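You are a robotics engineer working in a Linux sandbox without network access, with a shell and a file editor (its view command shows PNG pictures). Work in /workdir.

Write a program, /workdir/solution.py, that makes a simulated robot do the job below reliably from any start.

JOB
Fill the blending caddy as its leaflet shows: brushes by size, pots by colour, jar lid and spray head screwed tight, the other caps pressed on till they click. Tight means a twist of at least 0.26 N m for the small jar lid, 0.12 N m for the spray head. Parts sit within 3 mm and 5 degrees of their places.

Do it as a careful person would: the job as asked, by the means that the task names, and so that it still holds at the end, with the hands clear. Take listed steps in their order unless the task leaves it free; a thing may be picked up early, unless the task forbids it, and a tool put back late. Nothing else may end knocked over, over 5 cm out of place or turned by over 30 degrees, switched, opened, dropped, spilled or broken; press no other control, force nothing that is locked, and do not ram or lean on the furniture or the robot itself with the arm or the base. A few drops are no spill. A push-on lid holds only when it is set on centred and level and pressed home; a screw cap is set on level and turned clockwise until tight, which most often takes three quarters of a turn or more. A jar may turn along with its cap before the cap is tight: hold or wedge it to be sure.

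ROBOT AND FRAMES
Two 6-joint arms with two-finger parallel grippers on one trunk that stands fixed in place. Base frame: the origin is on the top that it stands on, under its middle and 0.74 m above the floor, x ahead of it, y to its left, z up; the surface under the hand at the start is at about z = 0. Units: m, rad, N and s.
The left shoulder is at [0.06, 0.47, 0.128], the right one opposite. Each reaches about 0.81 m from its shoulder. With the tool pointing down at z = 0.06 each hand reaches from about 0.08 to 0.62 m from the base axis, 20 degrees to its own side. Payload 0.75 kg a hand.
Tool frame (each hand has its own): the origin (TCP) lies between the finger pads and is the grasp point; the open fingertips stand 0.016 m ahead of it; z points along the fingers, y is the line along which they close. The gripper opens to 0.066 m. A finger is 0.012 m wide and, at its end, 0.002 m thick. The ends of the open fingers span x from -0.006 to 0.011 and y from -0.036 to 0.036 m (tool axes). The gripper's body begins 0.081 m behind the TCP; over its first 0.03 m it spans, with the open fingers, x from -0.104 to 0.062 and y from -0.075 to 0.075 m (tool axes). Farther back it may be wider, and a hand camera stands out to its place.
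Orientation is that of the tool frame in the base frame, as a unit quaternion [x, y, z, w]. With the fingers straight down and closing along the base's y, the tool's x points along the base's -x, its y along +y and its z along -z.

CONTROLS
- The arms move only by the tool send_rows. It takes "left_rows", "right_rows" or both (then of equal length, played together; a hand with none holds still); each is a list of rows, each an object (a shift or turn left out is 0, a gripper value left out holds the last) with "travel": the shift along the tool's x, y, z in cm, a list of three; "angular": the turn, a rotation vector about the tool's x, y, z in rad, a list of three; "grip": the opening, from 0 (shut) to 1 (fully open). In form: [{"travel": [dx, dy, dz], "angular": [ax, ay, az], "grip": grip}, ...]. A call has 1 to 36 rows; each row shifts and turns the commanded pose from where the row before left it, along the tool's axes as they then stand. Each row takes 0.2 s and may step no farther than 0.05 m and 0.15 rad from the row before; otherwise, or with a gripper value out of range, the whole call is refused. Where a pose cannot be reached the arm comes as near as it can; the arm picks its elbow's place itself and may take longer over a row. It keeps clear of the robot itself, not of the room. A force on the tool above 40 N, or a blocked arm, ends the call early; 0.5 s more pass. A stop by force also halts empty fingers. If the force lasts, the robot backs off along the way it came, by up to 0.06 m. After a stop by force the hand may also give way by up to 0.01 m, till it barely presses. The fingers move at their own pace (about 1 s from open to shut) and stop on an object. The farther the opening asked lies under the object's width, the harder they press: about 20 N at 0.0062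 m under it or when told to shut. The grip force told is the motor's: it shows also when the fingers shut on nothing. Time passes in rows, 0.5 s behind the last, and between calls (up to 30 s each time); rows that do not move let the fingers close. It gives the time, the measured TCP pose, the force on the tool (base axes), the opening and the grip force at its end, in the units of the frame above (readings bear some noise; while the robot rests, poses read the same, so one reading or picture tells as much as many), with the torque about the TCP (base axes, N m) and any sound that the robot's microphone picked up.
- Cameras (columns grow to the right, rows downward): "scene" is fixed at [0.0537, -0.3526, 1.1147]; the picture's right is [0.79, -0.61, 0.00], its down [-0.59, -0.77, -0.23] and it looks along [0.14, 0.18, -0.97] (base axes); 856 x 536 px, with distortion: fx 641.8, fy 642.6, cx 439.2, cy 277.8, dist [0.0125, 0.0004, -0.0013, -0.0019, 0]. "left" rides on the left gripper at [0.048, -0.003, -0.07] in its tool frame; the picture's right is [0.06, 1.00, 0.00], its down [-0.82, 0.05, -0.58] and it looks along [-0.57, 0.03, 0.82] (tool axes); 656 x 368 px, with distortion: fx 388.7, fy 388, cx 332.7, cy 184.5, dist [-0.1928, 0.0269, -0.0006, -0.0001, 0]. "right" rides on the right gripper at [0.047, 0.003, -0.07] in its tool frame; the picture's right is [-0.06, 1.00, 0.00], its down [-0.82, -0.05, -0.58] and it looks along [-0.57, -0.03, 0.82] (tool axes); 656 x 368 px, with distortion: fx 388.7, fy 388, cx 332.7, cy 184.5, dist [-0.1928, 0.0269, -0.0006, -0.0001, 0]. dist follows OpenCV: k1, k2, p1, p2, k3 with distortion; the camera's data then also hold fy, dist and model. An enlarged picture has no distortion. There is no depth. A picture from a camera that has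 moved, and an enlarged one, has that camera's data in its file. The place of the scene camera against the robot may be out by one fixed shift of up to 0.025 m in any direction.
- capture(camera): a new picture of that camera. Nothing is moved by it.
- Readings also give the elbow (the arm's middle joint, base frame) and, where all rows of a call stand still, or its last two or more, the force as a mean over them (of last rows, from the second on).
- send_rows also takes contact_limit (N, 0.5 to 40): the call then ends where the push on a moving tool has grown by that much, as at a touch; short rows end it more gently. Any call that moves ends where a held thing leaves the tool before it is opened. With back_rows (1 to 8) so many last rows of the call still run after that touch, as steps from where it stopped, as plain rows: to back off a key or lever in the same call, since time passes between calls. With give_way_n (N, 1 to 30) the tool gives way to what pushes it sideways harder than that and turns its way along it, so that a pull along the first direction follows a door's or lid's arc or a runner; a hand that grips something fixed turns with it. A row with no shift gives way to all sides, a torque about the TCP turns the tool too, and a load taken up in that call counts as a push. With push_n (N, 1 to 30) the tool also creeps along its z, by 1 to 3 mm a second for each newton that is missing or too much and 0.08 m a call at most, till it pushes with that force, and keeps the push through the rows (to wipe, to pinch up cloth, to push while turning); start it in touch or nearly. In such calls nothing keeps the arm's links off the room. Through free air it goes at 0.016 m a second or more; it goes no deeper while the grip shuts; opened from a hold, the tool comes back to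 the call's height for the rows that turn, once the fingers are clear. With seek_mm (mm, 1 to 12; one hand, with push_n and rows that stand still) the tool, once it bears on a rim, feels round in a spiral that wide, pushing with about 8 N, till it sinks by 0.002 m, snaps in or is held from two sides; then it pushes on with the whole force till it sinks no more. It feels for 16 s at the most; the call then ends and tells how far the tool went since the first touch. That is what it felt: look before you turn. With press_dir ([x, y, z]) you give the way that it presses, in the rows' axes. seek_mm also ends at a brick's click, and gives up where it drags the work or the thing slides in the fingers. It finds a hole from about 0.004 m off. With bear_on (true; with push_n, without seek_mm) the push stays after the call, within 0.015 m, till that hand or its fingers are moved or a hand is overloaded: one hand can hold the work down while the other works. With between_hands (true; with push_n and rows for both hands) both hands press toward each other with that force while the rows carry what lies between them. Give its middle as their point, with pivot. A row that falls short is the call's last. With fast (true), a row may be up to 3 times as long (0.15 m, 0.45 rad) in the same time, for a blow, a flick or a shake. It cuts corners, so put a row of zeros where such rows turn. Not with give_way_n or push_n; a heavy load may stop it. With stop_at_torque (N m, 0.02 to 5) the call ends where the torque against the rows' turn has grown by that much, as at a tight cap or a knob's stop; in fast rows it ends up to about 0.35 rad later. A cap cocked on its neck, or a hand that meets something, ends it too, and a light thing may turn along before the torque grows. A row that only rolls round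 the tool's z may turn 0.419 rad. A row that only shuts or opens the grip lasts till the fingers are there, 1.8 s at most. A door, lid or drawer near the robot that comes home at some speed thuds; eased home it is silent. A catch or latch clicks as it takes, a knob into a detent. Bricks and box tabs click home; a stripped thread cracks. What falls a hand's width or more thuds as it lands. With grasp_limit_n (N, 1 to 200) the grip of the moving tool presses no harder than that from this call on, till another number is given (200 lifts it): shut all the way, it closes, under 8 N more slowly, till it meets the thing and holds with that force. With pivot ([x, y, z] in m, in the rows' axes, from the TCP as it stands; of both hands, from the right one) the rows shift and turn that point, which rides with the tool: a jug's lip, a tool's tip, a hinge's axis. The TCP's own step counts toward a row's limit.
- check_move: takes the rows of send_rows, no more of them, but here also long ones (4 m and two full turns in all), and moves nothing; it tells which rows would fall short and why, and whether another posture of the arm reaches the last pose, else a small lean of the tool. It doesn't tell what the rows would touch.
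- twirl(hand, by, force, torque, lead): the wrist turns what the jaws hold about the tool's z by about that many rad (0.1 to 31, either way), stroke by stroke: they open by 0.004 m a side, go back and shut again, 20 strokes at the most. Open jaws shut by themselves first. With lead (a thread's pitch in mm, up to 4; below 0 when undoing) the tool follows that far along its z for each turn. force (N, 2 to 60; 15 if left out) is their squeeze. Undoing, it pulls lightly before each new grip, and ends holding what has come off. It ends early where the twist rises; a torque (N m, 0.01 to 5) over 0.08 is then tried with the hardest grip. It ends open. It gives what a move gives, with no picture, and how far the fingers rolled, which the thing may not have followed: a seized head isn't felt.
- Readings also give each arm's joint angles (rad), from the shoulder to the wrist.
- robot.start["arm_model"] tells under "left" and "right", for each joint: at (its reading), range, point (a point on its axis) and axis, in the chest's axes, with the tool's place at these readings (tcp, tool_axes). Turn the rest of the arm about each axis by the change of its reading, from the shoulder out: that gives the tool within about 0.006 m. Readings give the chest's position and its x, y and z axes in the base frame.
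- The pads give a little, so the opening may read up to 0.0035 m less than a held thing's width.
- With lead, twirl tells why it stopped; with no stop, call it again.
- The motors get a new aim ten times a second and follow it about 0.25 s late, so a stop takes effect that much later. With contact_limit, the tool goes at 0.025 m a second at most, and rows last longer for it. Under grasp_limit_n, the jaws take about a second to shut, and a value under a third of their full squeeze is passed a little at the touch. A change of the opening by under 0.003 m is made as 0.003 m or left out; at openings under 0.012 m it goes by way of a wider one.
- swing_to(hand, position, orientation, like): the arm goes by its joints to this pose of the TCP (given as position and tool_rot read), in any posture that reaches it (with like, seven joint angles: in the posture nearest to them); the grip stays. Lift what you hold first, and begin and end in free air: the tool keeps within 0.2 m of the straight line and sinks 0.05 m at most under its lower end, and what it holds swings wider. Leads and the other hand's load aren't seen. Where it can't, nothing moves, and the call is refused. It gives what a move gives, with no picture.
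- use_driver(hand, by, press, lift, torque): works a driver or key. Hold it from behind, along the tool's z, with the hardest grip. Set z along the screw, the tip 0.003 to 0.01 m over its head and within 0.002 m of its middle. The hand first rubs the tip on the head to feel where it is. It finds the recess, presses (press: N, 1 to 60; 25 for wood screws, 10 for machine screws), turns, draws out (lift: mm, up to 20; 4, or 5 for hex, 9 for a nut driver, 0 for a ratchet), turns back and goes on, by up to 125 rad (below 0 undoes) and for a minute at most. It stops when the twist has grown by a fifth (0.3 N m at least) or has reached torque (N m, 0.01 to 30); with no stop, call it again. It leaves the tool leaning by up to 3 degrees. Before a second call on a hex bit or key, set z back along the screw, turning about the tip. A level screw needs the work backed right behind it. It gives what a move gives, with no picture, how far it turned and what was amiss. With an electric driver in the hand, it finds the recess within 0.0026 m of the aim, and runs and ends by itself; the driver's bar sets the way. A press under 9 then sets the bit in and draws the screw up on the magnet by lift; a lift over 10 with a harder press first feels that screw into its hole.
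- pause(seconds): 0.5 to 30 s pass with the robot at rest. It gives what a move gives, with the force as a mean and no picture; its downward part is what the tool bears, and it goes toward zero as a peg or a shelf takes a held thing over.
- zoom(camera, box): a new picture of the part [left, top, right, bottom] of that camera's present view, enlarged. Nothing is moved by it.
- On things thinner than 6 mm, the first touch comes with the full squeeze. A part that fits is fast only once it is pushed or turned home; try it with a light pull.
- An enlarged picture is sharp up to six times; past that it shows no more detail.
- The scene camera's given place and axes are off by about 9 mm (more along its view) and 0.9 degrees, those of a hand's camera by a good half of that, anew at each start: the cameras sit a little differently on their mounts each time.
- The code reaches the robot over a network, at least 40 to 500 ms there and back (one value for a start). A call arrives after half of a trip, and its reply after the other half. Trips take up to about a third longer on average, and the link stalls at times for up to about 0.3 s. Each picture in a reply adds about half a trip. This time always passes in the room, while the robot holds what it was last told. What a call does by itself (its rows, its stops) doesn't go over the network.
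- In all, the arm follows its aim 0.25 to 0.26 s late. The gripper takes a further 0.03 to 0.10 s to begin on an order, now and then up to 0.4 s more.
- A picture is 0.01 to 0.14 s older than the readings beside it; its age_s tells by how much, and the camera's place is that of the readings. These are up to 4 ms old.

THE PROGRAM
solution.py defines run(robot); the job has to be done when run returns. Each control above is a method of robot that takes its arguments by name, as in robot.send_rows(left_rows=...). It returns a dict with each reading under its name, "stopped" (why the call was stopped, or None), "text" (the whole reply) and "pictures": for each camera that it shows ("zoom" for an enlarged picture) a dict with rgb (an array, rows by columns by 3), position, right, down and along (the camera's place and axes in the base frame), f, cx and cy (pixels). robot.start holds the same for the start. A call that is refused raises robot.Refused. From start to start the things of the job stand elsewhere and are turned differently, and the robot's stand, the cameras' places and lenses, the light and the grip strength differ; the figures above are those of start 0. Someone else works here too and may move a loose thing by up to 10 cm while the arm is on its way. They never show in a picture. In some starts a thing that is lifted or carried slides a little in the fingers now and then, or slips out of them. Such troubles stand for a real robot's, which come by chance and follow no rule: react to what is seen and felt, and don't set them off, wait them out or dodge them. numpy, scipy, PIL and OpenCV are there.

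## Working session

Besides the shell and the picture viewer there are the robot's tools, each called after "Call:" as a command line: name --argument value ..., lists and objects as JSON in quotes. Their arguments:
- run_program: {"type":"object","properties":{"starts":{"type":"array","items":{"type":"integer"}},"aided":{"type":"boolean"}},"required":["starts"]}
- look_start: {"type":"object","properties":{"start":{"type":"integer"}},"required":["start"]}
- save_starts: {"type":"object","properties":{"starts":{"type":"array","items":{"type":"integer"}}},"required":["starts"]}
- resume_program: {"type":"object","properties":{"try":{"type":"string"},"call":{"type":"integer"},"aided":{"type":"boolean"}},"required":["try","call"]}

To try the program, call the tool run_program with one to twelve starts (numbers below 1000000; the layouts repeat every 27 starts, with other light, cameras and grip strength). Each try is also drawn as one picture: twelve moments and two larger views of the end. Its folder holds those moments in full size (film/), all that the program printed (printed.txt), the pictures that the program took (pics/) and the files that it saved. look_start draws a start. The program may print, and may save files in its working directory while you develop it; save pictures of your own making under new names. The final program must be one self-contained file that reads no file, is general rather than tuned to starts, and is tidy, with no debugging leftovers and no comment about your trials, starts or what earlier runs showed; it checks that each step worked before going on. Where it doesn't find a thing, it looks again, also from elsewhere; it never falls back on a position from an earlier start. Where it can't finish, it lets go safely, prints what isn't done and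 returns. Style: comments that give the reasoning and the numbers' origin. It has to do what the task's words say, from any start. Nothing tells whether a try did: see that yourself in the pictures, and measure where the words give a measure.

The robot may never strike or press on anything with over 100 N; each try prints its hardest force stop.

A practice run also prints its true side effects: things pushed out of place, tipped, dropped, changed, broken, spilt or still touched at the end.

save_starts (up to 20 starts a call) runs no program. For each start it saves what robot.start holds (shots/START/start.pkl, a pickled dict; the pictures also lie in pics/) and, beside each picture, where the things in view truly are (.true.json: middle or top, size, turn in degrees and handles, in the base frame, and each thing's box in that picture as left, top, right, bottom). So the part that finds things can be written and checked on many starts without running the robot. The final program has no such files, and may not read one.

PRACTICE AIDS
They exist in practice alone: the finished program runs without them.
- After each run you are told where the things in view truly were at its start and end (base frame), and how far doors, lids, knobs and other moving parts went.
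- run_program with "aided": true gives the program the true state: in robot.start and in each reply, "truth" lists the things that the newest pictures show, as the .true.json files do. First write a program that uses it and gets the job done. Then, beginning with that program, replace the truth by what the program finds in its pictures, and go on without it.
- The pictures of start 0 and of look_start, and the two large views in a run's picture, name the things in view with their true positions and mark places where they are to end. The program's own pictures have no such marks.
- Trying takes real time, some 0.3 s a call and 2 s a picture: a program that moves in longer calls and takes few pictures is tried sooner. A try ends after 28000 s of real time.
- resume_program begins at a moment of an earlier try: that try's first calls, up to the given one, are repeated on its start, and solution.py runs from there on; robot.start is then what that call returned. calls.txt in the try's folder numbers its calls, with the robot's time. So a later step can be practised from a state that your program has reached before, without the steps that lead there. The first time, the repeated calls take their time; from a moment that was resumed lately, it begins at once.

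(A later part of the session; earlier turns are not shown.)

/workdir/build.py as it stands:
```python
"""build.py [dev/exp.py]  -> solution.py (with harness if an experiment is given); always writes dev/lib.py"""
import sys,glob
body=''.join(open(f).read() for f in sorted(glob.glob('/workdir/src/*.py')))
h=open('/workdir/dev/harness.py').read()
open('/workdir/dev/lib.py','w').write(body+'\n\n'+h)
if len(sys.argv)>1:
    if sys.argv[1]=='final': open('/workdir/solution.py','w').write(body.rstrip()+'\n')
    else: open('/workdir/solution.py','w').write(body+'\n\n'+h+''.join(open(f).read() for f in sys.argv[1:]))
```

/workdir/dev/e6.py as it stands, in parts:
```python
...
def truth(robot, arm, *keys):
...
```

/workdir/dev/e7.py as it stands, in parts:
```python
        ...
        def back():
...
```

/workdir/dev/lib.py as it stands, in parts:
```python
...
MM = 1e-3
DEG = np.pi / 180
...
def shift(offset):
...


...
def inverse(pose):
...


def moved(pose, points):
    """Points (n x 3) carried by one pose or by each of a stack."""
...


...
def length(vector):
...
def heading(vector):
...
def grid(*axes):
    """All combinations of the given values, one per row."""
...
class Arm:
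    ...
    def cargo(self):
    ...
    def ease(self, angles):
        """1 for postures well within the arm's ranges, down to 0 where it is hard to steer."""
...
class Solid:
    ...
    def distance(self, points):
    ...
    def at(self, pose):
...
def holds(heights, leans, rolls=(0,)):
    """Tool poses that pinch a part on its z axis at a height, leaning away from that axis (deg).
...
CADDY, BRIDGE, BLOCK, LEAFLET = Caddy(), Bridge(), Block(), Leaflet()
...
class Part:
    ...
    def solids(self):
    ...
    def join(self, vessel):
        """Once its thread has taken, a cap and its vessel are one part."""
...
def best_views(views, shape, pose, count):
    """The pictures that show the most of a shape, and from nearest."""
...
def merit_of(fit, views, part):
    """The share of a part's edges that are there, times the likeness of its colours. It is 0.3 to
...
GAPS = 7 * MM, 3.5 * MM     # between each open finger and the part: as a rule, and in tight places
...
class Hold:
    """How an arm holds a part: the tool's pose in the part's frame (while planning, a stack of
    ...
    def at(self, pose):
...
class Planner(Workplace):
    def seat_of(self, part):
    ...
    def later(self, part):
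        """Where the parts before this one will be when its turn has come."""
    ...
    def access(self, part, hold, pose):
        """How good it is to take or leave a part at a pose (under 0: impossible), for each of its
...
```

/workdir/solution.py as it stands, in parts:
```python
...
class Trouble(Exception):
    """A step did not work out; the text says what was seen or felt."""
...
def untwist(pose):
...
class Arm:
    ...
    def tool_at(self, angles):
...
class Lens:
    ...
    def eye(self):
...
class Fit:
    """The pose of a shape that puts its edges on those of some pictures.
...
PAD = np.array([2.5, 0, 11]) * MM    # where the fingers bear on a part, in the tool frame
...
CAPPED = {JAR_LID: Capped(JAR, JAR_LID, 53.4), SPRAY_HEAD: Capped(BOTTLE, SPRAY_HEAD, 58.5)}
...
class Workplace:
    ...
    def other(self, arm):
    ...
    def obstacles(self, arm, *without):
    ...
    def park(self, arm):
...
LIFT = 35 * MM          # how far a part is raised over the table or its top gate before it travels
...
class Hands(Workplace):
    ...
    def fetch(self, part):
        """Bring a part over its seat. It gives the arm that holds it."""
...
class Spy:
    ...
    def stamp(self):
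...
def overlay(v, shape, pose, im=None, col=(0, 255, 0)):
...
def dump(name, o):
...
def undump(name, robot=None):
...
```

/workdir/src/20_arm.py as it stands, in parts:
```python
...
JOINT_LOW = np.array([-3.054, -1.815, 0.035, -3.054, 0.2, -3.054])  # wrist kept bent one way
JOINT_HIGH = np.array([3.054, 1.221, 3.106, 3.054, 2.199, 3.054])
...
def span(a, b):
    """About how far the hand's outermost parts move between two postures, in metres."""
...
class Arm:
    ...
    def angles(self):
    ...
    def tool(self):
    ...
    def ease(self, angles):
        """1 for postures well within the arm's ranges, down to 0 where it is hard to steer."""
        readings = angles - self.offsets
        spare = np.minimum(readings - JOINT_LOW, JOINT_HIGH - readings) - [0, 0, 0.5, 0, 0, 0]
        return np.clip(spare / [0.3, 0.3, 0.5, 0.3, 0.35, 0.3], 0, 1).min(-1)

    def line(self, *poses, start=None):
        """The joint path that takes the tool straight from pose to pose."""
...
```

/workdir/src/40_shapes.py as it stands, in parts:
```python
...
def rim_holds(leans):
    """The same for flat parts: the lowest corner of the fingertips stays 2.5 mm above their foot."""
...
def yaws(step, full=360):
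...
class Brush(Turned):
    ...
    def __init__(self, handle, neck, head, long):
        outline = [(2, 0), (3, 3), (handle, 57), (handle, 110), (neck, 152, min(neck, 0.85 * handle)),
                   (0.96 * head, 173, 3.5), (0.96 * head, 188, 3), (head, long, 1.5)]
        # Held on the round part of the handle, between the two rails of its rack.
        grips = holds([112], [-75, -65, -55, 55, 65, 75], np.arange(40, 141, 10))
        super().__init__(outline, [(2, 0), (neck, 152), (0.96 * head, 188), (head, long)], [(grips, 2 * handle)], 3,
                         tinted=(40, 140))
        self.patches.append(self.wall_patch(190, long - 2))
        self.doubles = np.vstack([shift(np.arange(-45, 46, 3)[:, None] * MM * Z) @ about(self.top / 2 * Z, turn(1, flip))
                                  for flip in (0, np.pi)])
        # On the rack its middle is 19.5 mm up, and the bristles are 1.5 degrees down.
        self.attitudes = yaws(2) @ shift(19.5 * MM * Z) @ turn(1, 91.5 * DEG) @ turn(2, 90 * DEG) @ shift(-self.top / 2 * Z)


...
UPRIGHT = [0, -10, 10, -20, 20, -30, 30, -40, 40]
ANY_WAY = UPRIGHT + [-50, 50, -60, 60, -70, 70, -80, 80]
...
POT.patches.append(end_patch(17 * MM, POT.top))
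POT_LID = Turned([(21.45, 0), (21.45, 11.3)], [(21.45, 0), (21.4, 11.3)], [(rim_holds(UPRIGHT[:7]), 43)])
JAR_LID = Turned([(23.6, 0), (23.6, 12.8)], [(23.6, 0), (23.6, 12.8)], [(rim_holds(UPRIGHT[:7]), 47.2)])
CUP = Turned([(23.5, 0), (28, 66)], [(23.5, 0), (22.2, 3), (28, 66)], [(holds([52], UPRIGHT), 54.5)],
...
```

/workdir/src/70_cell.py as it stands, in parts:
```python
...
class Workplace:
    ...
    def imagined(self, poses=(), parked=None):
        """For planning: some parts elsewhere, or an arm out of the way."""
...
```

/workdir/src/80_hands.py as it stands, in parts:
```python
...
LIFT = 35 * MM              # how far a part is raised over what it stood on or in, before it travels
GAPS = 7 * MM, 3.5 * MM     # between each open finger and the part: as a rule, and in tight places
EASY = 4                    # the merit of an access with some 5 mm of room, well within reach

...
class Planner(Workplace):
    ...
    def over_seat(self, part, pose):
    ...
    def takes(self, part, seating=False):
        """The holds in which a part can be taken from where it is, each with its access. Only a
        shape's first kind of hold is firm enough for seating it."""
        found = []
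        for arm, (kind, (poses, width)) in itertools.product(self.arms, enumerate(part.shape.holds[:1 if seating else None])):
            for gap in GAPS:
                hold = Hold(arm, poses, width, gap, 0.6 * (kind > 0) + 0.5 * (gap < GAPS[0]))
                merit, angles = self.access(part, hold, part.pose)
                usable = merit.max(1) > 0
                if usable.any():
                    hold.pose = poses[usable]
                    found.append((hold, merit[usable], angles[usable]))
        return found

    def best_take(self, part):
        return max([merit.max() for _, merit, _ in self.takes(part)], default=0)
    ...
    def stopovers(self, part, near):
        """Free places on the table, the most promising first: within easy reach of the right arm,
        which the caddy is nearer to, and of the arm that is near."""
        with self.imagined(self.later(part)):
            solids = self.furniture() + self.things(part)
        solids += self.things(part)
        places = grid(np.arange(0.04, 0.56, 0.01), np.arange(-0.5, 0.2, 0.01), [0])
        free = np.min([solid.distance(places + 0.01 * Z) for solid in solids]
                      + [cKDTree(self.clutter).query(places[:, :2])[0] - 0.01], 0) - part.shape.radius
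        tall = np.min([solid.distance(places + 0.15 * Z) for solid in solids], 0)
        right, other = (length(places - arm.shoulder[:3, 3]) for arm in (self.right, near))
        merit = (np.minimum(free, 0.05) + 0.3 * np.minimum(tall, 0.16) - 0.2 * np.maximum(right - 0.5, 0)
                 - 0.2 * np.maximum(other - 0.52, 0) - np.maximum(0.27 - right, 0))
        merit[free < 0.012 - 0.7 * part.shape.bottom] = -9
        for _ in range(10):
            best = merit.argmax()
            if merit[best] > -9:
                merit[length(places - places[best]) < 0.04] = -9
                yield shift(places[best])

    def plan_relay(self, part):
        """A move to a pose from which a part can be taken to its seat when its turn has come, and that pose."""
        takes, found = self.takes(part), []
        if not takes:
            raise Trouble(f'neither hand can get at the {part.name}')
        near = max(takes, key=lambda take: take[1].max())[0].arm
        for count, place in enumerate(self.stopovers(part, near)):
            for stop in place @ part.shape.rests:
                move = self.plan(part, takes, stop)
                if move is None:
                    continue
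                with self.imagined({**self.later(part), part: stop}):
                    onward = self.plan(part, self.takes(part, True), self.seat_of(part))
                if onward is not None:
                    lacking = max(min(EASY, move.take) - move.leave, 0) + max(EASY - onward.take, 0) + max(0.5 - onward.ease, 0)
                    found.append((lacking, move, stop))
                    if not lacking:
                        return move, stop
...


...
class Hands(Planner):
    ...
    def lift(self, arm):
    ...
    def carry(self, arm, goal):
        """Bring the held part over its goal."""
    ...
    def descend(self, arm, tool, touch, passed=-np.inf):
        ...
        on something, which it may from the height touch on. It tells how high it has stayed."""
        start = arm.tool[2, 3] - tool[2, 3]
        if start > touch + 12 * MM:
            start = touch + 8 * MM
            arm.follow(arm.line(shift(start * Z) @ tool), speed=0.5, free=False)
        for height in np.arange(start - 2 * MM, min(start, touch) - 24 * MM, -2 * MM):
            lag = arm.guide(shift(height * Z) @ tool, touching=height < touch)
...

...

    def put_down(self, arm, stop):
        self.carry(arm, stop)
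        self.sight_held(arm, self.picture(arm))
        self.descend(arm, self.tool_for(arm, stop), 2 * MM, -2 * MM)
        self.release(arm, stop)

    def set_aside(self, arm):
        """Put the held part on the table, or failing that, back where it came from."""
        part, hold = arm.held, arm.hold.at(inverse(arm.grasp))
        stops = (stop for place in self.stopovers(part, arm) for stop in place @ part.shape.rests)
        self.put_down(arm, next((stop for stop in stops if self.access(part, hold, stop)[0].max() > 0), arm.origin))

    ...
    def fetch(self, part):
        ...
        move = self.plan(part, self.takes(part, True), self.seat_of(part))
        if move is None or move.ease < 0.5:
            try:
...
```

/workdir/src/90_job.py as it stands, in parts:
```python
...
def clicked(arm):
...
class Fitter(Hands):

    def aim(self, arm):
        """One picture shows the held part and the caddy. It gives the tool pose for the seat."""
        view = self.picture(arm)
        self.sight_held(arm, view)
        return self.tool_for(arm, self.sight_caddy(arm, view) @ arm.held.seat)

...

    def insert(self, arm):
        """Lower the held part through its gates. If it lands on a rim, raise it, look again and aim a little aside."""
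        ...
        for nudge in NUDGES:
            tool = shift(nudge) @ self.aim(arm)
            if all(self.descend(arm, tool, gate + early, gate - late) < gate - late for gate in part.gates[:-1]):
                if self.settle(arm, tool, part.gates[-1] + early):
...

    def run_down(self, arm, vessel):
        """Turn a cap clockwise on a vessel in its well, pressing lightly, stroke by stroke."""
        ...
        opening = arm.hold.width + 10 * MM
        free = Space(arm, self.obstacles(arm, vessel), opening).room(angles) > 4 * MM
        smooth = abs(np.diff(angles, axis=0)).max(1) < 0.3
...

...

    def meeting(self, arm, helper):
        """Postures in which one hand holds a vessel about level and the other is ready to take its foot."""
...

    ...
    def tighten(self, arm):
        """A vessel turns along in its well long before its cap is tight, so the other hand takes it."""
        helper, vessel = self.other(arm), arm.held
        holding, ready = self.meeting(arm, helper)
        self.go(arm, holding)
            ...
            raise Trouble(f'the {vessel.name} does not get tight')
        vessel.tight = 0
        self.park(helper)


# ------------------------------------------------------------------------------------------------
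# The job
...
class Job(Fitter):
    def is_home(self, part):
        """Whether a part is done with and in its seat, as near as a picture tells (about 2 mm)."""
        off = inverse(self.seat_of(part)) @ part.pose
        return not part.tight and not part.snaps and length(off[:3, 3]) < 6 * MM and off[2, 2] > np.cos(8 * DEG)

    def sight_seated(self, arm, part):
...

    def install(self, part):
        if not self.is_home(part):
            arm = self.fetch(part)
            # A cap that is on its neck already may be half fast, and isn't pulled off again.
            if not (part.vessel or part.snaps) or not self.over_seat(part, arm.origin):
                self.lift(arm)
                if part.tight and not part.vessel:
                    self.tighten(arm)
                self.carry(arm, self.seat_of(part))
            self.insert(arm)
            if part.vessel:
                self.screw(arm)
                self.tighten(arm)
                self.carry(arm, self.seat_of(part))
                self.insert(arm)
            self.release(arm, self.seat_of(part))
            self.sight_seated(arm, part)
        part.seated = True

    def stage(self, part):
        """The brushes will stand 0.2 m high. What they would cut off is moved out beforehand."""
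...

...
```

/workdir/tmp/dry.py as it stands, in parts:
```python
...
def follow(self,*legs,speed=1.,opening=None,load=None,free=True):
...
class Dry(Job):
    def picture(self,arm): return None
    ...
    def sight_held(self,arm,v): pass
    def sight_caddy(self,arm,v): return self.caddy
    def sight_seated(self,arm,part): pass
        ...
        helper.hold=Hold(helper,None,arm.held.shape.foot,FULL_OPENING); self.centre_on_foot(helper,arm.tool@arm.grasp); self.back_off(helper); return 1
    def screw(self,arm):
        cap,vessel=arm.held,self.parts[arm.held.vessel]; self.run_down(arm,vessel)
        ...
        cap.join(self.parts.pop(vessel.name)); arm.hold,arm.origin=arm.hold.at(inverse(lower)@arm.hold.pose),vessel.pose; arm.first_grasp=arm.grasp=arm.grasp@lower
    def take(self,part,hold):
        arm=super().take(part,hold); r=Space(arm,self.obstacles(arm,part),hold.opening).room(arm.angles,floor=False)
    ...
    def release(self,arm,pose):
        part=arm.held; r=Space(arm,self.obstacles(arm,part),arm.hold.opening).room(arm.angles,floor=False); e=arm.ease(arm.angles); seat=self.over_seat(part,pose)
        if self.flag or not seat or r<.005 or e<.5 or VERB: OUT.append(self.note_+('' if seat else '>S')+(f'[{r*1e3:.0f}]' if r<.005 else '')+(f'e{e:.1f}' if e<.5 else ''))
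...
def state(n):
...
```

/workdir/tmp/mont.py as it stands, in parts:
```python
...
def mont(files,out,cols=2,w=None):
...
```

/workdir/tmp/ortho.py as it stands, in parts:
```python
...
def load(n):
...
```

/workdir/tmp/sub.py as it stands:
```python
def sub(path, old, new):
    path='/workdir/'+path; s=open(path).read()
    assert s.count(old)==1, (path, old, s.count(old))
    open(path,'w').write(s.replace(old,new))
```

```bash
cd /workdir/tmp; export OMP_NUM_THREADS=1; (timeout 570 python3 dry.py $(seq 14 20) > m1.txt 2>&1 &  timeout 570 python3 dry.py $(seq 21 26) > m2.txt 2>&1; wait); cat m1.txt m2.txt
```

```text
14 cpu 37 mv 589 overcap:r-80>Se0.4 black brush:r-55e0.5 cup:l-40>S jar lid:l-10>S spray head:l-120w4(2)>S purple lid:l-10>S
15 cpu 35 mv 571 overcap:r-70>Se0.4 bridge:r-15g(1) black brush:r-55e0.4 cup:l-10>S jar lid:l-10>S spray head:l120w4>S
16 cpu 42 mv 551 cup:r-40>S overcap:r-70>S spray head:r-20(4) purple lid:l-10>S
17 cpu 40 mv 517 overcap:r-90>S bridge:r0g(2) black brush:r-55e0.4
18 cpu 55 mv 549 spray head:r-110w4>S overcap:r-80g>S cup:l-40>S bottle:r-10(4) jar lid:l-30>S
19 cpu 41 mv 511 spray head:r-80w4>S overcap:r-70>S bridge:r-15(3) black brush:r-55e0.2
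20 cpu 21 mv 225 spray head:r110w4(2)>S overcap:r-90g>S bridge:r-15(3) black brush:r-55e0.2 !Trouble: neither hand can get at the jar lid. FAIL
21 cpu 44 mv 621 overcap:r-90>S cup:l-40>S jar lid:l-20>S spray head:l-100w4>S spray head:r70(5) purple lid:l-20>S blue lid:l-30>S
22 cpu 38 mv 564 cup:r-30>S bottle:r-40>S spray head:r-80w4(2)>S overcap:r-80>S bridge:r-15(4) black brush:r-65(4) jar lid:l-30>S
23 cpu 79 mv 567 overcap:r-80>Se0.4 black brush:r-55e0.0 blue brush:r-75(1) cup:r-20>S cup:r-10e0.4 spray head:r-110w4>S purple pot:r-10>S purple pot:r10e0.3 blue pot:r-20>S
24 cpu 57 mv 541 jar:l-10>S bottle:l-20>S jar lid:r-30(1) spray head:r-100w4>S white lid:l-10>S
25 cpu 41 mv 576 overcap:r-70>Se0.4 cup:l-20>S spray head:l110w4(2)>Se0.4 purple lid:l-10>S
26 cpu 14 mv 22 bridge:r0e0.4 !Trouble: there is no way to bring the black brush within reach. FAIL
```

```bash
cd /workdir/tmp && OMP_NUM_THREADS=1 python3 t13.py 5 9 26 23
```

```text
(no output)
```

View /workdir/tmp/a.jpg

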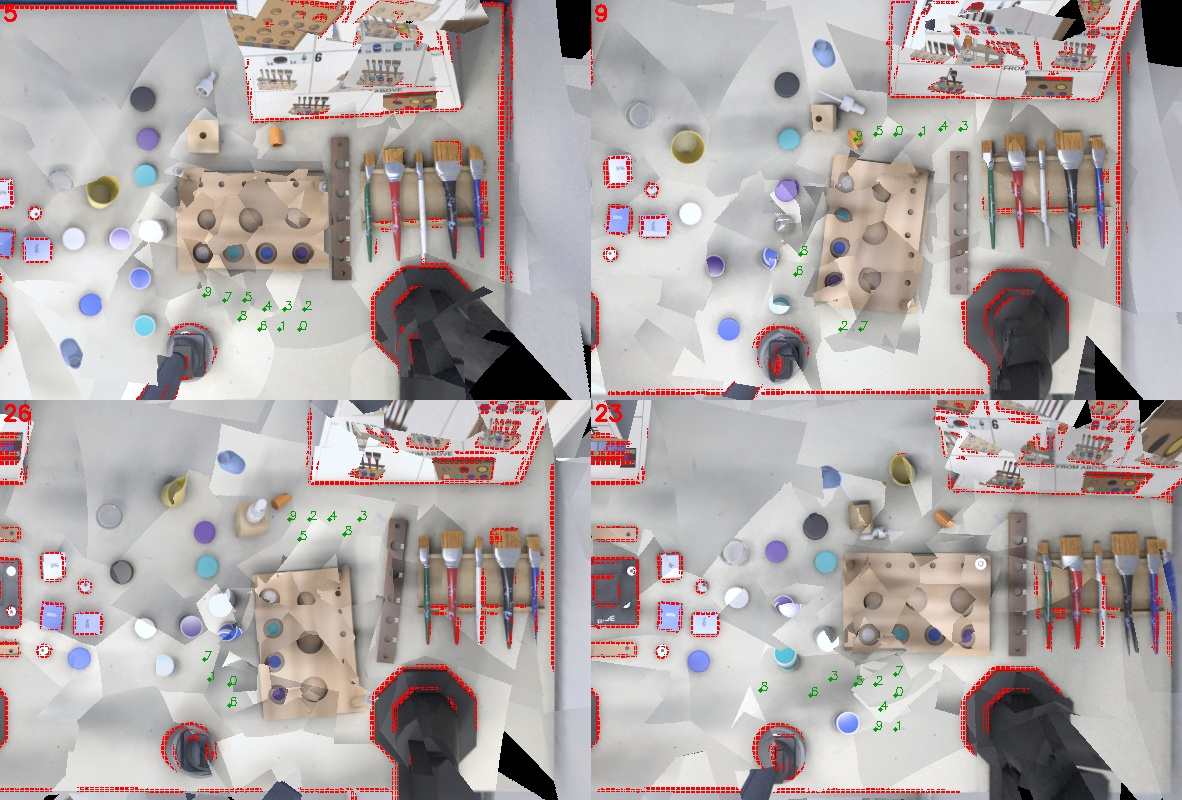

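```bash
cd /workdir/tmp && cat > t15.py <<'EOF'
from dry import *
leans=[-85,-75,-65,-55,-50,-45,35,45,55,65,75]; rolls=np.arange(20,161,10)
name=sys.argv[1]+' brush'
for n in map(int,sys.argv[2:]):
    w=state(n); part=w.parts[name]; arm=w.right
    with w.imagined(w.later(part)):
        poses=holds([112],leans,rolls); h=Hold(arm,poses,part.shape.holds[0][1],GAPS[1])
        a,_=w.access(part,h,part.pose); b,ang=w.access(part,h,w.seat_of(part))
        e=np.nan_to_num(arm.ease(ang).min(-1))*(b>0)
        a=a.reshape(len(leans),len(rolls),2); b=b.reshape(a.shape); e=e.reshape(a.shape).max(-1)
    print(n,'seat',w.seat_of(part)[:3,3].round(3),' rolls',*rolls)
    for i,l in enumerate(leans):
        if (a[i]>0).any() or (b[i]>0).any(): print(f'{l:4d} take',''.join('.' if x<0 else str(int(x)) for x in a[i].max(-1)),' leave',''.join('.' if x<0 else str(int(x)) for x in b[i].max(-1)),' ease',''.join('.' if x<=0 else str(min(9,int(x*10))) for x in e[i]))
EOF
OMP_NUM_THREADS=1 python3 t15.py black 9 26 8 23
```

```text
9 seat [ 0.131 -0.245  0.012]  rolls 20 30 40 50 60 70 80 90 100 110 120 130 140 150 160
 -85 take ...34..4.......  leave 22...........3.  ease 0............2.
 -75 take ....4..4.......  leave 3.........23333  ease 0...........033
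 -65 take ....4..4.......  leave 332.......23333  ease 1...........135
 -55 take .......43......  leave 33.........3344  ease 3...........357
 -50 take .......44......  leave 43.........3444  ease 43.........3468
 -45 take ...............  leave 4433.....334444  ease 5421.....124578
  35 take ...............  leave 44.........4444  ease 86.........6898
  45 take ...............  leave 42..........444  ease 51..........578
  55 take ....34443......  leave 33.........3344  ease 1..........0157
  65 take ....4444.......  leave 332.......23333  ease 1...........135
  75 take ....4444.......  leave 332.......23332  ease 0...........035
26 seat [ 0.129 -0.314  0.012]  rolls 20 30 40 50 60 70 80 90 100 110 120 130 140 150 160
 -85 take ...34.44.......  leave ............2.3  ease ............1.2
 -75 take ....4..4.......  leave ...........3333  ease ............132
 -65 take ....4..4.......  leave ...........3333  ease ...........0243
 -55 take .......4.......  leave ..........33333  ease ..........23434
 -50 take .......4.......  leave 3........334444  ease 1........234534
 -45 take ...............  leave 333....33444444  ease 221....12345534
  35 take ...............  leave ..........44444  ease ..........65434
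  45 take .....444.......  leave ...........3444  ease ...........0534
  55 take ....4444.......  leave ...........3334  ease ...........0234
  65 take ....4444.......  leave ...........3333  ease ...........0132
  75 take ...34444.......  leave ...........3...  ease ...............
8 seat [ 0.374 -0.361  0.012]  rolls 20 30 40 50 60 70 80 90 100 110 120 130 140 150 160
 -85 take ...34.444......  leave ...............  ease ...............
 -75 take ......444......  leave 34333332...3333  ease 698520.......03
 -65 take ......444......  leave 4443333....3333  ease 998531.......13
 -55 take ......4........  leave 4444333....3334  ease 9986420.....124
 -50 take ...............  leave 44444333...3334  ease 99975310...0235
 -45 take ...............  leave 444444333.33444  ease 999754211.11346
  35 take ...............  leave 444444444444444  ease 999876544444567
  45 take ...............  leave 444444433333444  ease 999764321112346
  55 take ...............  leave 44444333...3334  ease 9986421.....135
  65 take ....44444......  leave 4443333....3333  ease 998531.......14
  75 take ....44444......  leave 34333333...3333  ease 798520.......03
23 seat [ 0.369 -0.362  0.012]  rolls 20 30 40 50 60 70 80 90 100 110 120 130 140 150 160
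 -85 take ...3..44.......  leave .2.............  ease .2.............
 -75 take ......44.......  leave 34333332...2333  ease 798520.......02
 -65 take ......44.......  leave 44433333...3333  ease 998531.......13
 -55 take ......44.......  leave 44443333...3333  ease 9986420.....024
 -50 take ......44.......  leave 44444333...3334  ease 99975310...0135
 -45 take ...............  leave 444444333.33344  ease 999754211.11245
  35 take ...............  leave 444444444444444  ease 999876544344567
  45 take ...............  leave 444444433333444  ease 999754321112345
  55 take ....3444.......  leave 44444333...3334  ease 9986421.....124
  65 take ....4444.......  leave 44433333...3333  ease 998631.......13
  75 take ....4444.......  leave 34333332...3333  ease 798520.......02
```

```bash
cd /workdir/tmp && cat > t16.py <<'EOF'
from dry import *
import mont
for n in range(27):
    w=state(n); b=w.parts['bridge']; c=CADDY.bulk[0].at(w.caddy)
    xs=np.arange(-140,141,20)*MM
    d=np.min([c.distance(moved(b.pose,grid(xs,[s*.017],[.01]))) for s in (-1,1)],0)
    br=[s for p in w.parts.values() if isinstance(p.shape,Brush) for s in p.solids()]
    e=np.min([o.distance(moved(b.pose,grid(xs,[s*.017],[.015]))) for s in (-1,1) for o in br],0)
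    if d[4:11].max()<.022: print(n,'caddy',(d*1e3).round().astype(int),'brush',(e*1e3).round().astype(int)[3:12])
w,T=load(5); s=state(5); p=s.parts['bridge'].pose
v=best_views(w.views,BRIDGE,p,4); mont.mont([x.rgb[:,:,::-1].copy() for x in v],'a.jpg',2)
EOF
OMP_NUM_THREADS=1 python3 t16.py
```

```text
5 caddy [26 16 16 16 16 16 16 17 17 17 17 17 30 48 67] brush [40 39 38 37 36 35 32 30 29]
15 caddy [18 18 18 17 17 17 17 17 17 17 20 36 54 73 93] brush [55 51 47 43 39 33 27 23 19]
17 caddy [18 17 18 18 18 19 19 19 20 20 21 29 46 64 84] brush [50 46 43 40 33 30 26 23 30]
```

View /workdir/tmp/a.jpg

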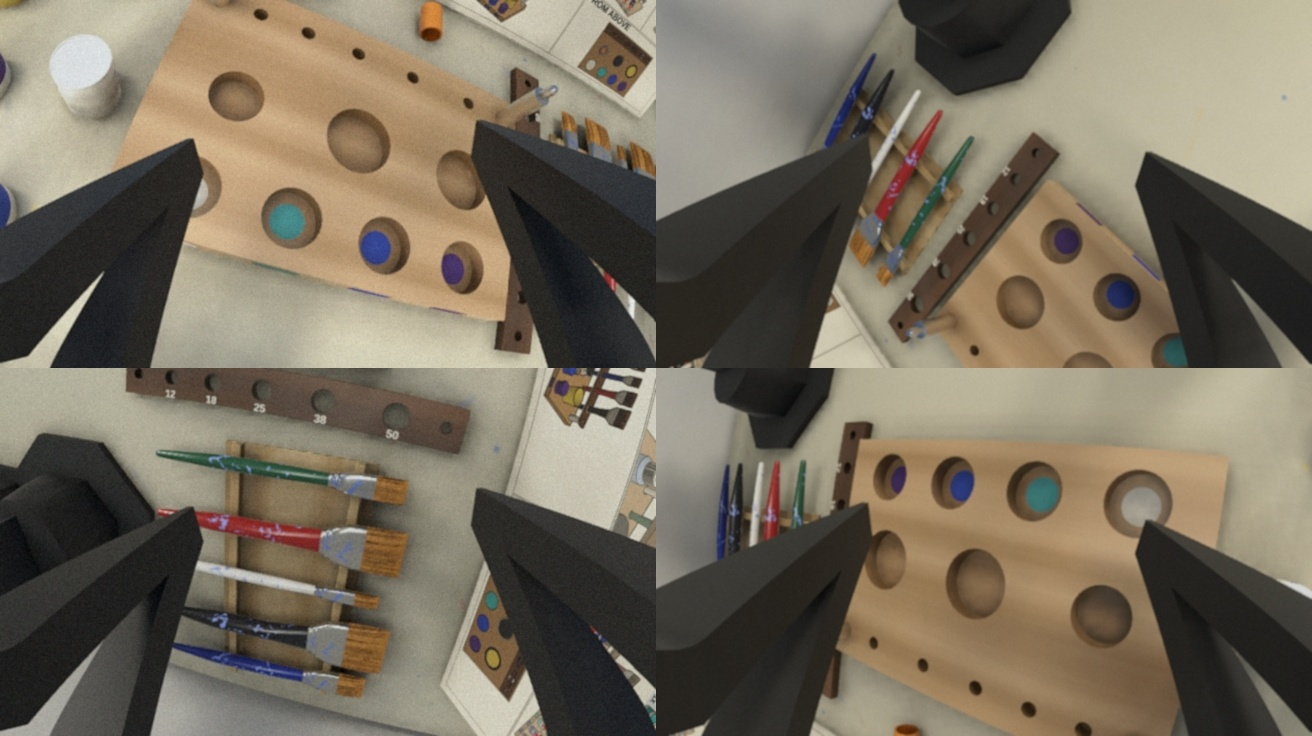

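```bash
cd /workdir/tmp && python3 - <<'EOF'
from sub import sub
sub('src/20_arm.py','''        spare = np.minimum(readings - JOINT_LOW, JOINT_HIGH - readings) - [0, 0, 0.5, 0, 0, 0]
''','''        spare = np.minimum(readings - JOINT_LOW - [0, 0, 0.5, 0, 0, 0], JOINT_HIGH - readings)
''')
sub('src/40_shapes.py',"np.arange(40, 141, 10))","np.arange(0, 180, 10))")
sub('src/40_shapes.py',"[(rim_holds(UPRIGHT[:7]), 43)])","[(rim_holds(UPRIGHT[:7]), 43), (rim_holds(ANY_WAY[7:11]), 43)])")
sub('src/40_shapes.py',"[(rim_holds(UPRIGHT[:7]), 47.2)])","[(rim_holds(UPRIGHT[:7]), 47.2), (rim_holds(ANY_WAY[7:11]), 47.2)])")
sub('src/80_hands.py','''GAPS = 7 * MM, 3.5 * MM     # between each open finger and the part: as a rule, and in tight places
''','''GAPS = 7 * MM, 4 * MM, 2.5 * MM    # between each open finger and the part: as a rule, and in tight places
''')
sub('src/80_hands.py','''            for gap in GAPS:
                hold = Hold(arm, poses, width, gap, 0.6 * (kind > 0) + 0.5 * (gap < GAPS[0]))
''','''            for rank, gap in enumerate(GAPS):
                hold = Hold(arm, poses, width, gap, 0.6 * (kind > 0) + 0.4 * rank)
''')
sub('src/80_hands.py','''                    found.append((hold, merit[usable], angles[usable]))
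''','''                    found.append((hold, merit[usable], angles[usable]))
                if merit.max() > EASY:
                    break
''')
sub('src/80_hands.py','''        """Free places on the table, the most promising first: within easy reach of the right arm,
        which the caddy is nearer to, and of the arm that is near."""
''','''        """The poses at free places on the table, the most promising place first: within easy reach
        of the right arm, which the caddy is nearer to, and of the arm that is near."""
''')
sub('src/80_hands.py',"yield shift(places[best])","yield shift(places[best]) @ part.shape.rests")
sub('src/80_hands.py','''        for count, place in enumerate(self.stopovers(part, near)):
            for stop in place @ part.shape.rests:
''','''        # A brush's stopover is its own socket, in which it is then turned.
        places = [self.seat_of(part) @ yaws(15, 180)[1:]] if isinstance(part.shape, Brush) else self.stopovers(part, near)
        for count, stops in enumerate(places):
            for stop in stops:
''')
sub('src/80_hands.py',"lacking = max(min(EASY, move.take) - move.leave, 0) + max(EASY - onward.take, 0) + max(0.5 - onward.ease, 0)",
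"lacking = np.maximum([min(EASY, move.take) - move.leave, EASY - onward.take, 0.5 - onward.ease], 0).sum()")
sub('src/80_hands.py',"stops = (stop for place in self.stopovers(part, arm) for stop in place @ part.shape.rests)","stops = itertools.chain.from_iterable(self.stopovers(part, arm))")
sub('src/80_hands.py',"if move is None or move.ease < 0.5:","if move is None or move.ease < 0.5 and len(part.shape.rests):")
sub('src/80_hands.py','''        start = arm.tool[2, 3] - tool[2, 3]
        if start > touch + 12 * MM:
            start = touch + 8 * MM
            arm.follow(arm.line(shift(start * Z) @ tool), speed=0.5, free=False)
''','''        start = min(arm.tool[2, 3] - tool[2, 3], touch + 8 * MM)
        way = arm.line(shift(start * Z) @ tool)
        if span(way[0], way[-1]) > 6 * MM:
            arm.follow(way, speed=0.5, free=False)
''')
# insertion at any pose over the seat
sub('src/90_job.py','''    def aim(self, arm):
        """One picture shows the held part and the caddy. It gives the tool pose for the seat."""
''','''    def aim(self, arm, seat):
        """One picture shows the held part and the caddy. It gives the tool pose for a seat in it."""
''')
sub('src/90_job.py',"self.sight_caddy(arm, view) @ arm.held.seat)","self.sight_caddy(arm, view) @ seat)")
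sub('src/90_job.py',"def insert(self, arm):","def insert(self, arm, seat):")
sub('src/90_job.py',"self.aim(arm)\n","self.aim(arm, seat)\n")
sub('src/90_job.py','''    def run_down(self''','''    def put_down(self, arm, stop):
        if not self.over_seat(arm.held, stop):
            return super().put_down(arm, stop)
        seat = inverse(self.caddy) @ stop
        self.carry(arm, stop)
        self.insert(arm, seat)
        self.release(arm, self.caddy @ seat)

    def run_down(self''')
sub('src/90_job.py','''            # A cap that is on its neck already may be half fast, and isn't pulled off again.
            if not (part.vessel or part.snaps) or not self.over_seat(part, arm.origin):
                self.lift(arm)
                if part.tight and not part.vessel:
                    self.tighten(arm)
                self.carry(arm, self.seat_of(part))
            self.insert(arm)
            if part.vessel:
                self.screw(arm)
                self.tighten(arm)
                self.carry(arm, self.seat_of(part))
                self.insert(arm)
            self.release(arm, self.seat_of(part))
''','''            if part.vessel:
                self.lower_in(arm)
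                self.screw(arm)
            elif part.tight:
                self.lift(arm)
            if part.tight:
                self.tighten(arm)
            self.lower_in(arm)
            self.release(arm, self.seat_of(part))
''')
sub('src/90_job.py','''    def install(self, part):''','''    def lower_in(self, arm):
        """What has just been taken in its seat isn't pulled out: a cap may be half fast, and a brush only needs turning."""
        part, pose = arm.held, arm.tool @ arm.grasp
        if not self.over_seat(part, pose):
            if length((pose - arm.origin)[:3, 3]) < 0.01:
                self.lift(arm)
            self.carry(arm, self.seat_of(part))
        self.insert(arm, part.seat)

    def install(self, part):''')
sub('src/90_job.py','''        return not part.tight and not part.snaps and length(off[:3, 3]) < 6 * MM and off[2, 2] > np.cos(8 * DEG)
''','''        facing = np.cos(heading(off[:3, 0]) - part.shape.spins).max()
        return (not part.tight and not part.snaps and length(off[:3, 3]) < 6 * MM
                and min(off[2, 2], facing) > np.cos(8 * DEG))
''')
EOF
cd .. && python3 build.py; cd tmp;  export OMP_NUM_THREADS=1; (timeout 570 python3 dry.py 5 9 20 8 13 > m1.txt 2>&1 &  timeout 570 python3 dry.py 26 23 15 10 19 > m2.txt 2>&1; wait); cat m1.txt m2.txt
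```

```text
5 cpu 29 mv 528 overcap:r-80>S bridge:r0g(2) spray head:l130w4>S purple lid:r-30(2)
9 cpu 27 mv 490 jar lid:l-30>S spray head:r-60(2)[5]
20 cpu 30 mv 525 jar lid:r40>S spray head:r110w4(2)>S overcap:r-90g>S bridge:r-15(3)
8 cpu 31 mv 555 cup:r-40>S jar lid:r-20>S spray head:r-110w4>S overcap:r-80>S bridge:r-30g(2) blue brush:r-75(2) jar:l-20>S overcap:r-70(5)
13 cpu 31 mv 571 overcap:r80g>S cup:l-10>S spray head:l120w4>S teal lid:l-30>S
26 cpu 29 mv 496 cup:r-40(1) jar:l-10>S jar lid:l-10>S spray head:r-20(4)
23 cpu 31 mv 551 overcap:r-80>S blue brush:r-75(1) spray head:r-110w4>S
15 cpu 29 mv 569 overcap:r-70>S bridge:r-15g(2) cup:l-10>S jar lid:l-10>S spray head:l120w4>S
10 cpu 32 mv 532 cup:r-40>S spray head:r-110>S overcap:r-80>S bridge:r15(3)
19 cpu 30 mv 509 spray head:r-80w4>S overcap:r-80>S bridge:r-15(3)
```

```bash
cd /workdir/tmp && python3 - <<'EOF'
from sub import sub
s=open('/workdir/src/90_job.py').read()
a=s.index('    def lower_in(self'); b=s.index('    def stage(self')
s=s[:a]+'''    def install(self, part):
        if not self.is_home(part):
            arm = self.fetch(part)
            # What is taken in its seat isn't pulled out: a cap may be half fast, and a brush only needs turning.
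            if not self.over_seat(part, arm.origin):
                self.lift(arm)
                self.carry(arm, self.seat_of(part))
            self.insert(arm, part.seat)
            if part.vessel:
                self.run_down(arm)
            if part.tight:
                self.tighten(arm)
            self.release(arm, self.seat_of(part))
            self.sight_seated(arm, part)
        part.seated = True

'''+s[b:]
a=s.index('    def screw(self'); b=s.index('    def meeting(self')
s=s[:a]+'''    def join_vessel(self, arm):
        """Look whether the vessel has come up with its cap. If so, the thread has taken."""
        cap, vessel = arm.held, self.parts[arm.held.vessel]
        view, lower = self.picture(arm), shift(-CAPPED[cap.shape].height * Z)
        hanging, standing = (Fit([view], vessel.shape, pose, [0.03, 0.03, 1e-4, 2 * MM, 2 * MM, 3 * MM], (8, 5, 3, 2),
                                 blockers=[solid.corners for solid in arm.cargo()])
                             for pose in (arm.tool @ arm.grasp @ lower, vessel.pose))
        if standing.share > max(hanging.share + 0.15, 0.5):
            raise Trouble(f'the thread of the {cap.name} has not taken')
        cap.join(self.parts.pop(vessel.name))
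        arm.hold, arm.origin = arm.hold.at(inverse(lower) @ arm.hold.pose), vessel.pose
        arm.first_grasp = arm.grasp = arm.grasp @ lower
        self.sight_held(arm, view)

'''+s[b:]
open('/workdir/src/90_job.py','w').write(s)
sub('src/90_job.py','''    def run_down(self, arm, vessel):''','''    def run_down(self, arm):''')
sub('src/90_job.py','''self.obstacles(arm, vessel), opening)''','''self.obstacles(arm, self.parts[cap.vessel]), opening)''')
sub('src/90_job.py','''        """A vessel turns along in its well long before its cap is tight, so the other hand takes it."""
        helper, vessel = self.other(arm), arm.held
''','''        """A vessel turns along in its well long before its cap is tight. So it is lifted out by
        the cap, the other hand takes its foot and twists it tight, and it is put back."""
        helper, vessel = self.other(arm), arm.held
        arm.follow(arm.line(shift((CADDY.TOP - CADDY.FLOOR + LIFT) * Z) @ arm.tool), speed=0.5)
        if vessel.vessel:
            self.join_vessel(arm)
''')
sub('src/90_job.py','''        vessel.tight = 0
        self.park(helper)
''','''        vessel.tight = 0
        self.park(helper)
        self.carry(arm, self.seat_of(vessel))
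        self.insert(arm, vessel.seat)
''')
s=open('/workdir/tmp/dry.py').read()
a=s.index('    def screw('); b=s.index('    def take(')
s=s[:a]+'''    def join_vessel(self,arm):
        cap,vessel=arm.held,self.parts[arm.held.vessel]; lower=shift(-CAPPED[cap.shape].height*Z)
        cap.join(self.parts.pop(vessel.name)); arm.hold,arm.origin=arm.hold.at(inverse(lower)@arm.hold.pose),vessel.pose; arm.first_grasp=arm.grasp=arm.grasp@lower
'''+s[b:]
s=s.replace("seat=self.over_seat(part,pose)","seat=self.over_seat(part,pose) and np.cos(heading((inverse(self.seat_of(part))@pose)[:3,0])-part.shape.spins).max()>.99")
open('/workdir/tmp/dry.py','w').write(s)
EOF
cat > ../dev/trace.py <<'EOF'


# ---- tracing (development only) ----
import builtins
class G: robot = None; log = None; raw = None; n = 0; fits = []; truth = {}; troubles = []; stats = []; job = None
def say(*a):
    builtins.print(f'c{G.robot.calls} t{G.robot.now:.0f}', *a, file=G.log, flush=True)
def print(*a):
    G.troubles.append(f'c{G.robot.calls} ' + ' '.join(map(str, a))); say('!!!', *a)
def mm(v): return '(' + ' '.join(f'{x * 1e3:.1f}' for x in np.ravel(v)) + ')'
def dg(v): return '(' + ' '.join(f'{x / DEG:.1f}' for x in np.ravel(v)) + ')'
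def lean_of(h): return np.degrees(np.arctan2(-(h.pose[2, 0]), -h.pose[2, 2]))
def extra(r): return ' | '.join(l for l in r['text'].split('\n') if l and not l.startswith(('left', 'right', 'chest', 'time', 'truth')))[:200]
def wrap(cls, name):
    def deco(g):
        f = getattr(cls, name); setattr(cls, name, lambda self, *a, **k: g(f, self, *a, **k))
    return deco
_fit2 = Fit.__init__
def _fit3(self, views, shape, *a, **k):
    _fit2(self, views, shape, *a, **k); self.shape = shape; G.fits = G.fits[-12:] + [self]
Fit.__init__ = _fit3
def shot(tag, view, *pairs):
    im = None
    for shape, pose, col in pairs: im = overlay(view, shape, pose, im, col)
    cv2.imwrite(f'c{view.call:04d}_{tag}.jpg', im[:, :, ::-1], [cv2.IMWRITE_JPEG_QUALITY, 85])
def fit_of(pose):
    return next((f for f in G.fits[::-1] if np.allclose(f.pose, pose, atol=1e-7)), G.fits[-1])
def q(f): return f'{f.count:.0f}/{len(f.hits)}'
@wrap(Workplace, 'picture')
def _(f, w, arm):
    v = f(w, arm); v.call = G.robot.calls; t = G.robot.last.get('truth', []); t = t['things'] if isinstance(t, dict) else t
    for x in t: G.truth[x['name']] = x
    if w.stocked: KEPT.append(dict(call=v.call, readings=v.readings, opening=v.opening, arm=arm.name, truth=t, caddy=w.caddy, held=arm.held and arm.held.name, grasp=arm.grasp, first=arm.first_grasp))
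    return v
KEPT = []
@wrap(Arm, 'take_readings')
def _(f, arm, r):
    f(arm, r)
    if G.raw: builtins.print(f'c{G.robot.calls} t{G.robot.now:.1f} {arm.name[0]} {sys._getframe(2).f_code.co_name} at {mm(arm.tool[:3, 3])} miss {mm((arm.tool - arm.tool_at(getattr(arm, "goal", arm.angles)))[:3, 3])} F {r[arm.name + "_ft_force"]} M {r[arm.name + "_moment"]} w {arm.opening * 1e3:.1f} {r[arm.name + "_finger_force"]} {extra(r)}', file=G.raw, flush=True)
    if G.log and 'heard' in r['text']: say('   ', [l for l in r['text'].split('\n') if 'heard' in l])
import sys
@wrap(Hands, 'sight_part')
def _(f, w, v, part):
    before = part.pose
    try: pose = f(w, v, part)
    except Trouble:
        shot('lost', v, (part.shape, before, (255, 0, 0))); raise
    ft = fit_of(pose); say(f'  sight {q(ft)} merit {merit_of(ft, [v], part):.2f} moved {mm((pose - before)[:3, 3])} turned {dg(untwist(pose @ inverse(before))[:3])}')
    shot('part', v, (part.shape, before, (255, 0, 0)), (part.shape, pose, (0, 255, 0))); return pose
@wrap(Hands, 'take')
def _(f, w, part, hold):
    arm = hold.arm; say(f' take {part.name} {arm.name} lean {lean_of(hold):.0f} head {heading(hold.pose[:3, 1]) / DEG:.0f} w {hold.width * 1e3:.1f} gap {hold.gap * 1e3:.1f} at {mm(part.pose[:3, 3])}')
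    f(w, part, hold); say(f'  held w {arm.opening * 1e3:.1f} off {mm(untwist(arm.grasp @ arm.hold.pose)[3:])} ease {arm.ease(arm.angles):.1f}'); return arm
@wrap(Hands, 'sight_held')
def _(f, w, arm, v):
    before = arm.grasp; f(w, arm, v); ft = fit_of(v.tool @ arm.grasp); d = untwist(shift(-PAD) @ arm.grasp @ inverse(before) @ shift(PAD))
    say(f'  in hand {q(ft)} slip {dg(d[:3])} {mm(d[3:])} w {arm.opening * 1e3:.1f}'); G.held = [(arm.held.shape, v.tool @ before, (255, 0, 0)), (ft.shape, ft.pose, (0, 255, 0))]; shot('held', v, *G.held)
@wrap(Hands, 'sight_caddy')
def _(f, w, arm, v):
    before = w.caddy; pose = f(w, arm, v); ft = G.fits[-1]; s = arm.held.seat if arm.held else np.eye(4)
    say(f'  caddy {q(ft)} seat moved {mm((ft.pose @ s - before @ s)[:3, 3])}'); shot('held', v, *G.held, (CADDY, pose, (0, 255, 255))); return pose
@wrap(Hands, 'descend')
def _(f, w, arm, tool, touch, passed=-np.inf):
    h = f(w, arm, tool, touch, passed); say(f'  descend touch {touch * 1e3:.0f} -> {h * 1e3:.1f} side {mm((arm.tool - tool)[:2, 3])}' + (' BLOCKED' if h > (passed if passed > -1 else arm.held.rest) else '')); return h
@wrap(Arm, 'seek')
def _(f, arm):
    before = arm.tool; f(arm); say('  seek', mm((arm.tool - before)[:3, 3]), extra(G.robot.last)); G.stats.append('seek:' + arm.held.name)
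@wrap(Fitter, 'press')
def _(f, w, arm, tool):
    was = clicked(arm); f(w, arm, tool); say(f'  press (clicked before {was}) -> {clicked(arm)} at {mm((arm.tool - tool)[:3, 3])}')
@wrap(Fitter, 'insert')
def _(f, w, arm, seat):
    G.aims = 0; say(f' insert {arm.held.name} ease {arm.ease(arm.angles):.1f}')
    try: f(w, arm, seat)
    finally:
        if G.aims > 1: G.stats.append(f'{arm.held.name}x{G.aims}')
@wrap(Fitter, 'aim')
def _(f, w, arm, seat):
    G.aims += 1; return f(w, arm, seat)
@wrap(Fitter, 'run_down')
def _(f, w, arm):
    z = arm.tool[2, 3]; f(w, arm); say(f'  run down: sunk {(z - arm.tool[2, 3]) * 1e3:.1f} to {mm((arm.tool @ arm.grasp - w.seat_of(arm.held))[:3, 3])}')
@wrap(Fitter, 'join_vessel')
def _(f, w, arm):
    G.fits = []
    try: f(w, arm)
    finally:
        a, b = G.fits[:2]; say(f'  hanging {q(a)} standing {q(b)}'); shot('join', a.views[0], (b.shape, b.pose, (255, 0, 0)), (a.shape, a.pose, (0, 255, 0)))
@wrap(Fitter, 'sight_foot')
def _(f, w, helper, vessel, pose):
    new = f(w, helper, vessel, pose); ft = G.fits[-1]; say(f'  foot {q(ft)} moved {mm((ft.pose - pose)[:3, 3])}'); shot('foot', ft.views[0], (vessel.shape, pose, (255, 0, 0)), (vessel.shape, ft.pose, (0, 255, 0))); return new
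@wrap(Arm, 'roll')
def _(f, arm, angle):
    m = f(arm, angle); G.rolls.append(f'{m:.2f}' if angle > .1 else f'f{m:.2f}' if angle > 0 else '/'); return m
@wrap(Fitter, 'twist_tight')
def _(f, w, arm, helper):
    G.rolls = []; r = 0
    try: r = f(w, arm, helper); return r
    finally: say('  twist', ' '.join(G.rolls), f'=> {r:.2f}'); G.stats.append(f'T{r:.2f}')
@wrap(Job, 'sight_seated')
def _(f, w, arm, part):
    try: f(w, arm, part)
    finally:
        ft = G.fits[-1]; d = untwist(inverse(w.seat_of(part)) @ ft.pose); v = ft.views[0]
        say(f'  seated {q(ft)} merit {merit_of(ft, [v], part):.2f} off {mm(d[3:])} {dg(d[:3])}'); shot('seated', v, (part.shape, w.seat_of(part), (255, 0, 0)), (part.shape, ft.pose, (0, 255, 0)))
@wrap(Workplace, 'search')
def _(f, w, part):
    before = {p: p.pose for p in w.parts.values()}; say('search', part.name)
    try: f(w, part)
    finally: say(' found', {p.name: mm((p.pose - b)[:3, 3]) for p, b in before.items() if b is not None and (p is part or length((p.pose - b)[:3, 3]) > .003)})
def save(w):
    keep = w.views, w.sightings, w.random; w.views, w.sightings, w.random = [], [], None
    dump(f'w{G.robot.calls}.pkl', w); w.views, w.sightings, w.random = keep
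for _name in ('install', 'stage'):
    @wrap(Job, _name)
    def _(f, w, part, name=_name):
        if name == 'install': say('==', part.name); save(w)
        return f(w, part)
@wrap(Job, 'prepare')
def _(f, w):
    if RESUME is None: f(w); say('prepared', [p.name for p in w.parts.values() if p.lost], w.wall); save(w)
RESUME = None
_run, _Job = run, Job
def run(robot):
    global Job
    G.robot = Spy(robot); G.log, G.raw = open('log.txt', 'w'), open('raw.txt', 'w'); t = time.process_time()
    if RESUME:
        w = undump(RESUME, G.robot); w.random = np.random.default_rng(2); G.robot.calls = int(RESUME.split('/w')[-1][:-4]); w.robot = G.robot
        for a in w.arms: a.robot = G.robot
        Job = lambda robot: w
    try: _run(G.robot)
    except Exception: builtins.print(traceback.format_exc()[-1200:]); traceback.print_exc(file=G.log)
    pickle.dump(KEPT, open('kept.pkl', 'wb'))
    builtins.print(G.robot.stamp(), f'cpu {time.process_time() - t:.0f}', ' '.join(G.stats)); builtins.print('\n'.join(G.troubles)[-1200:])
EOF
cd .. && python3 build.py dev/trace.py && python3 -c "import ast;ast.parse(open('solution.py').read())" && cd tmp && OMP_NUM_THREADS=1 python3 dry.py 9
```

```text
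9 cpu 29 mv 491 black brush:r-55>S blue brush:r-75>S jar lid:l-30>S spray head:r-60(2)[5]
```

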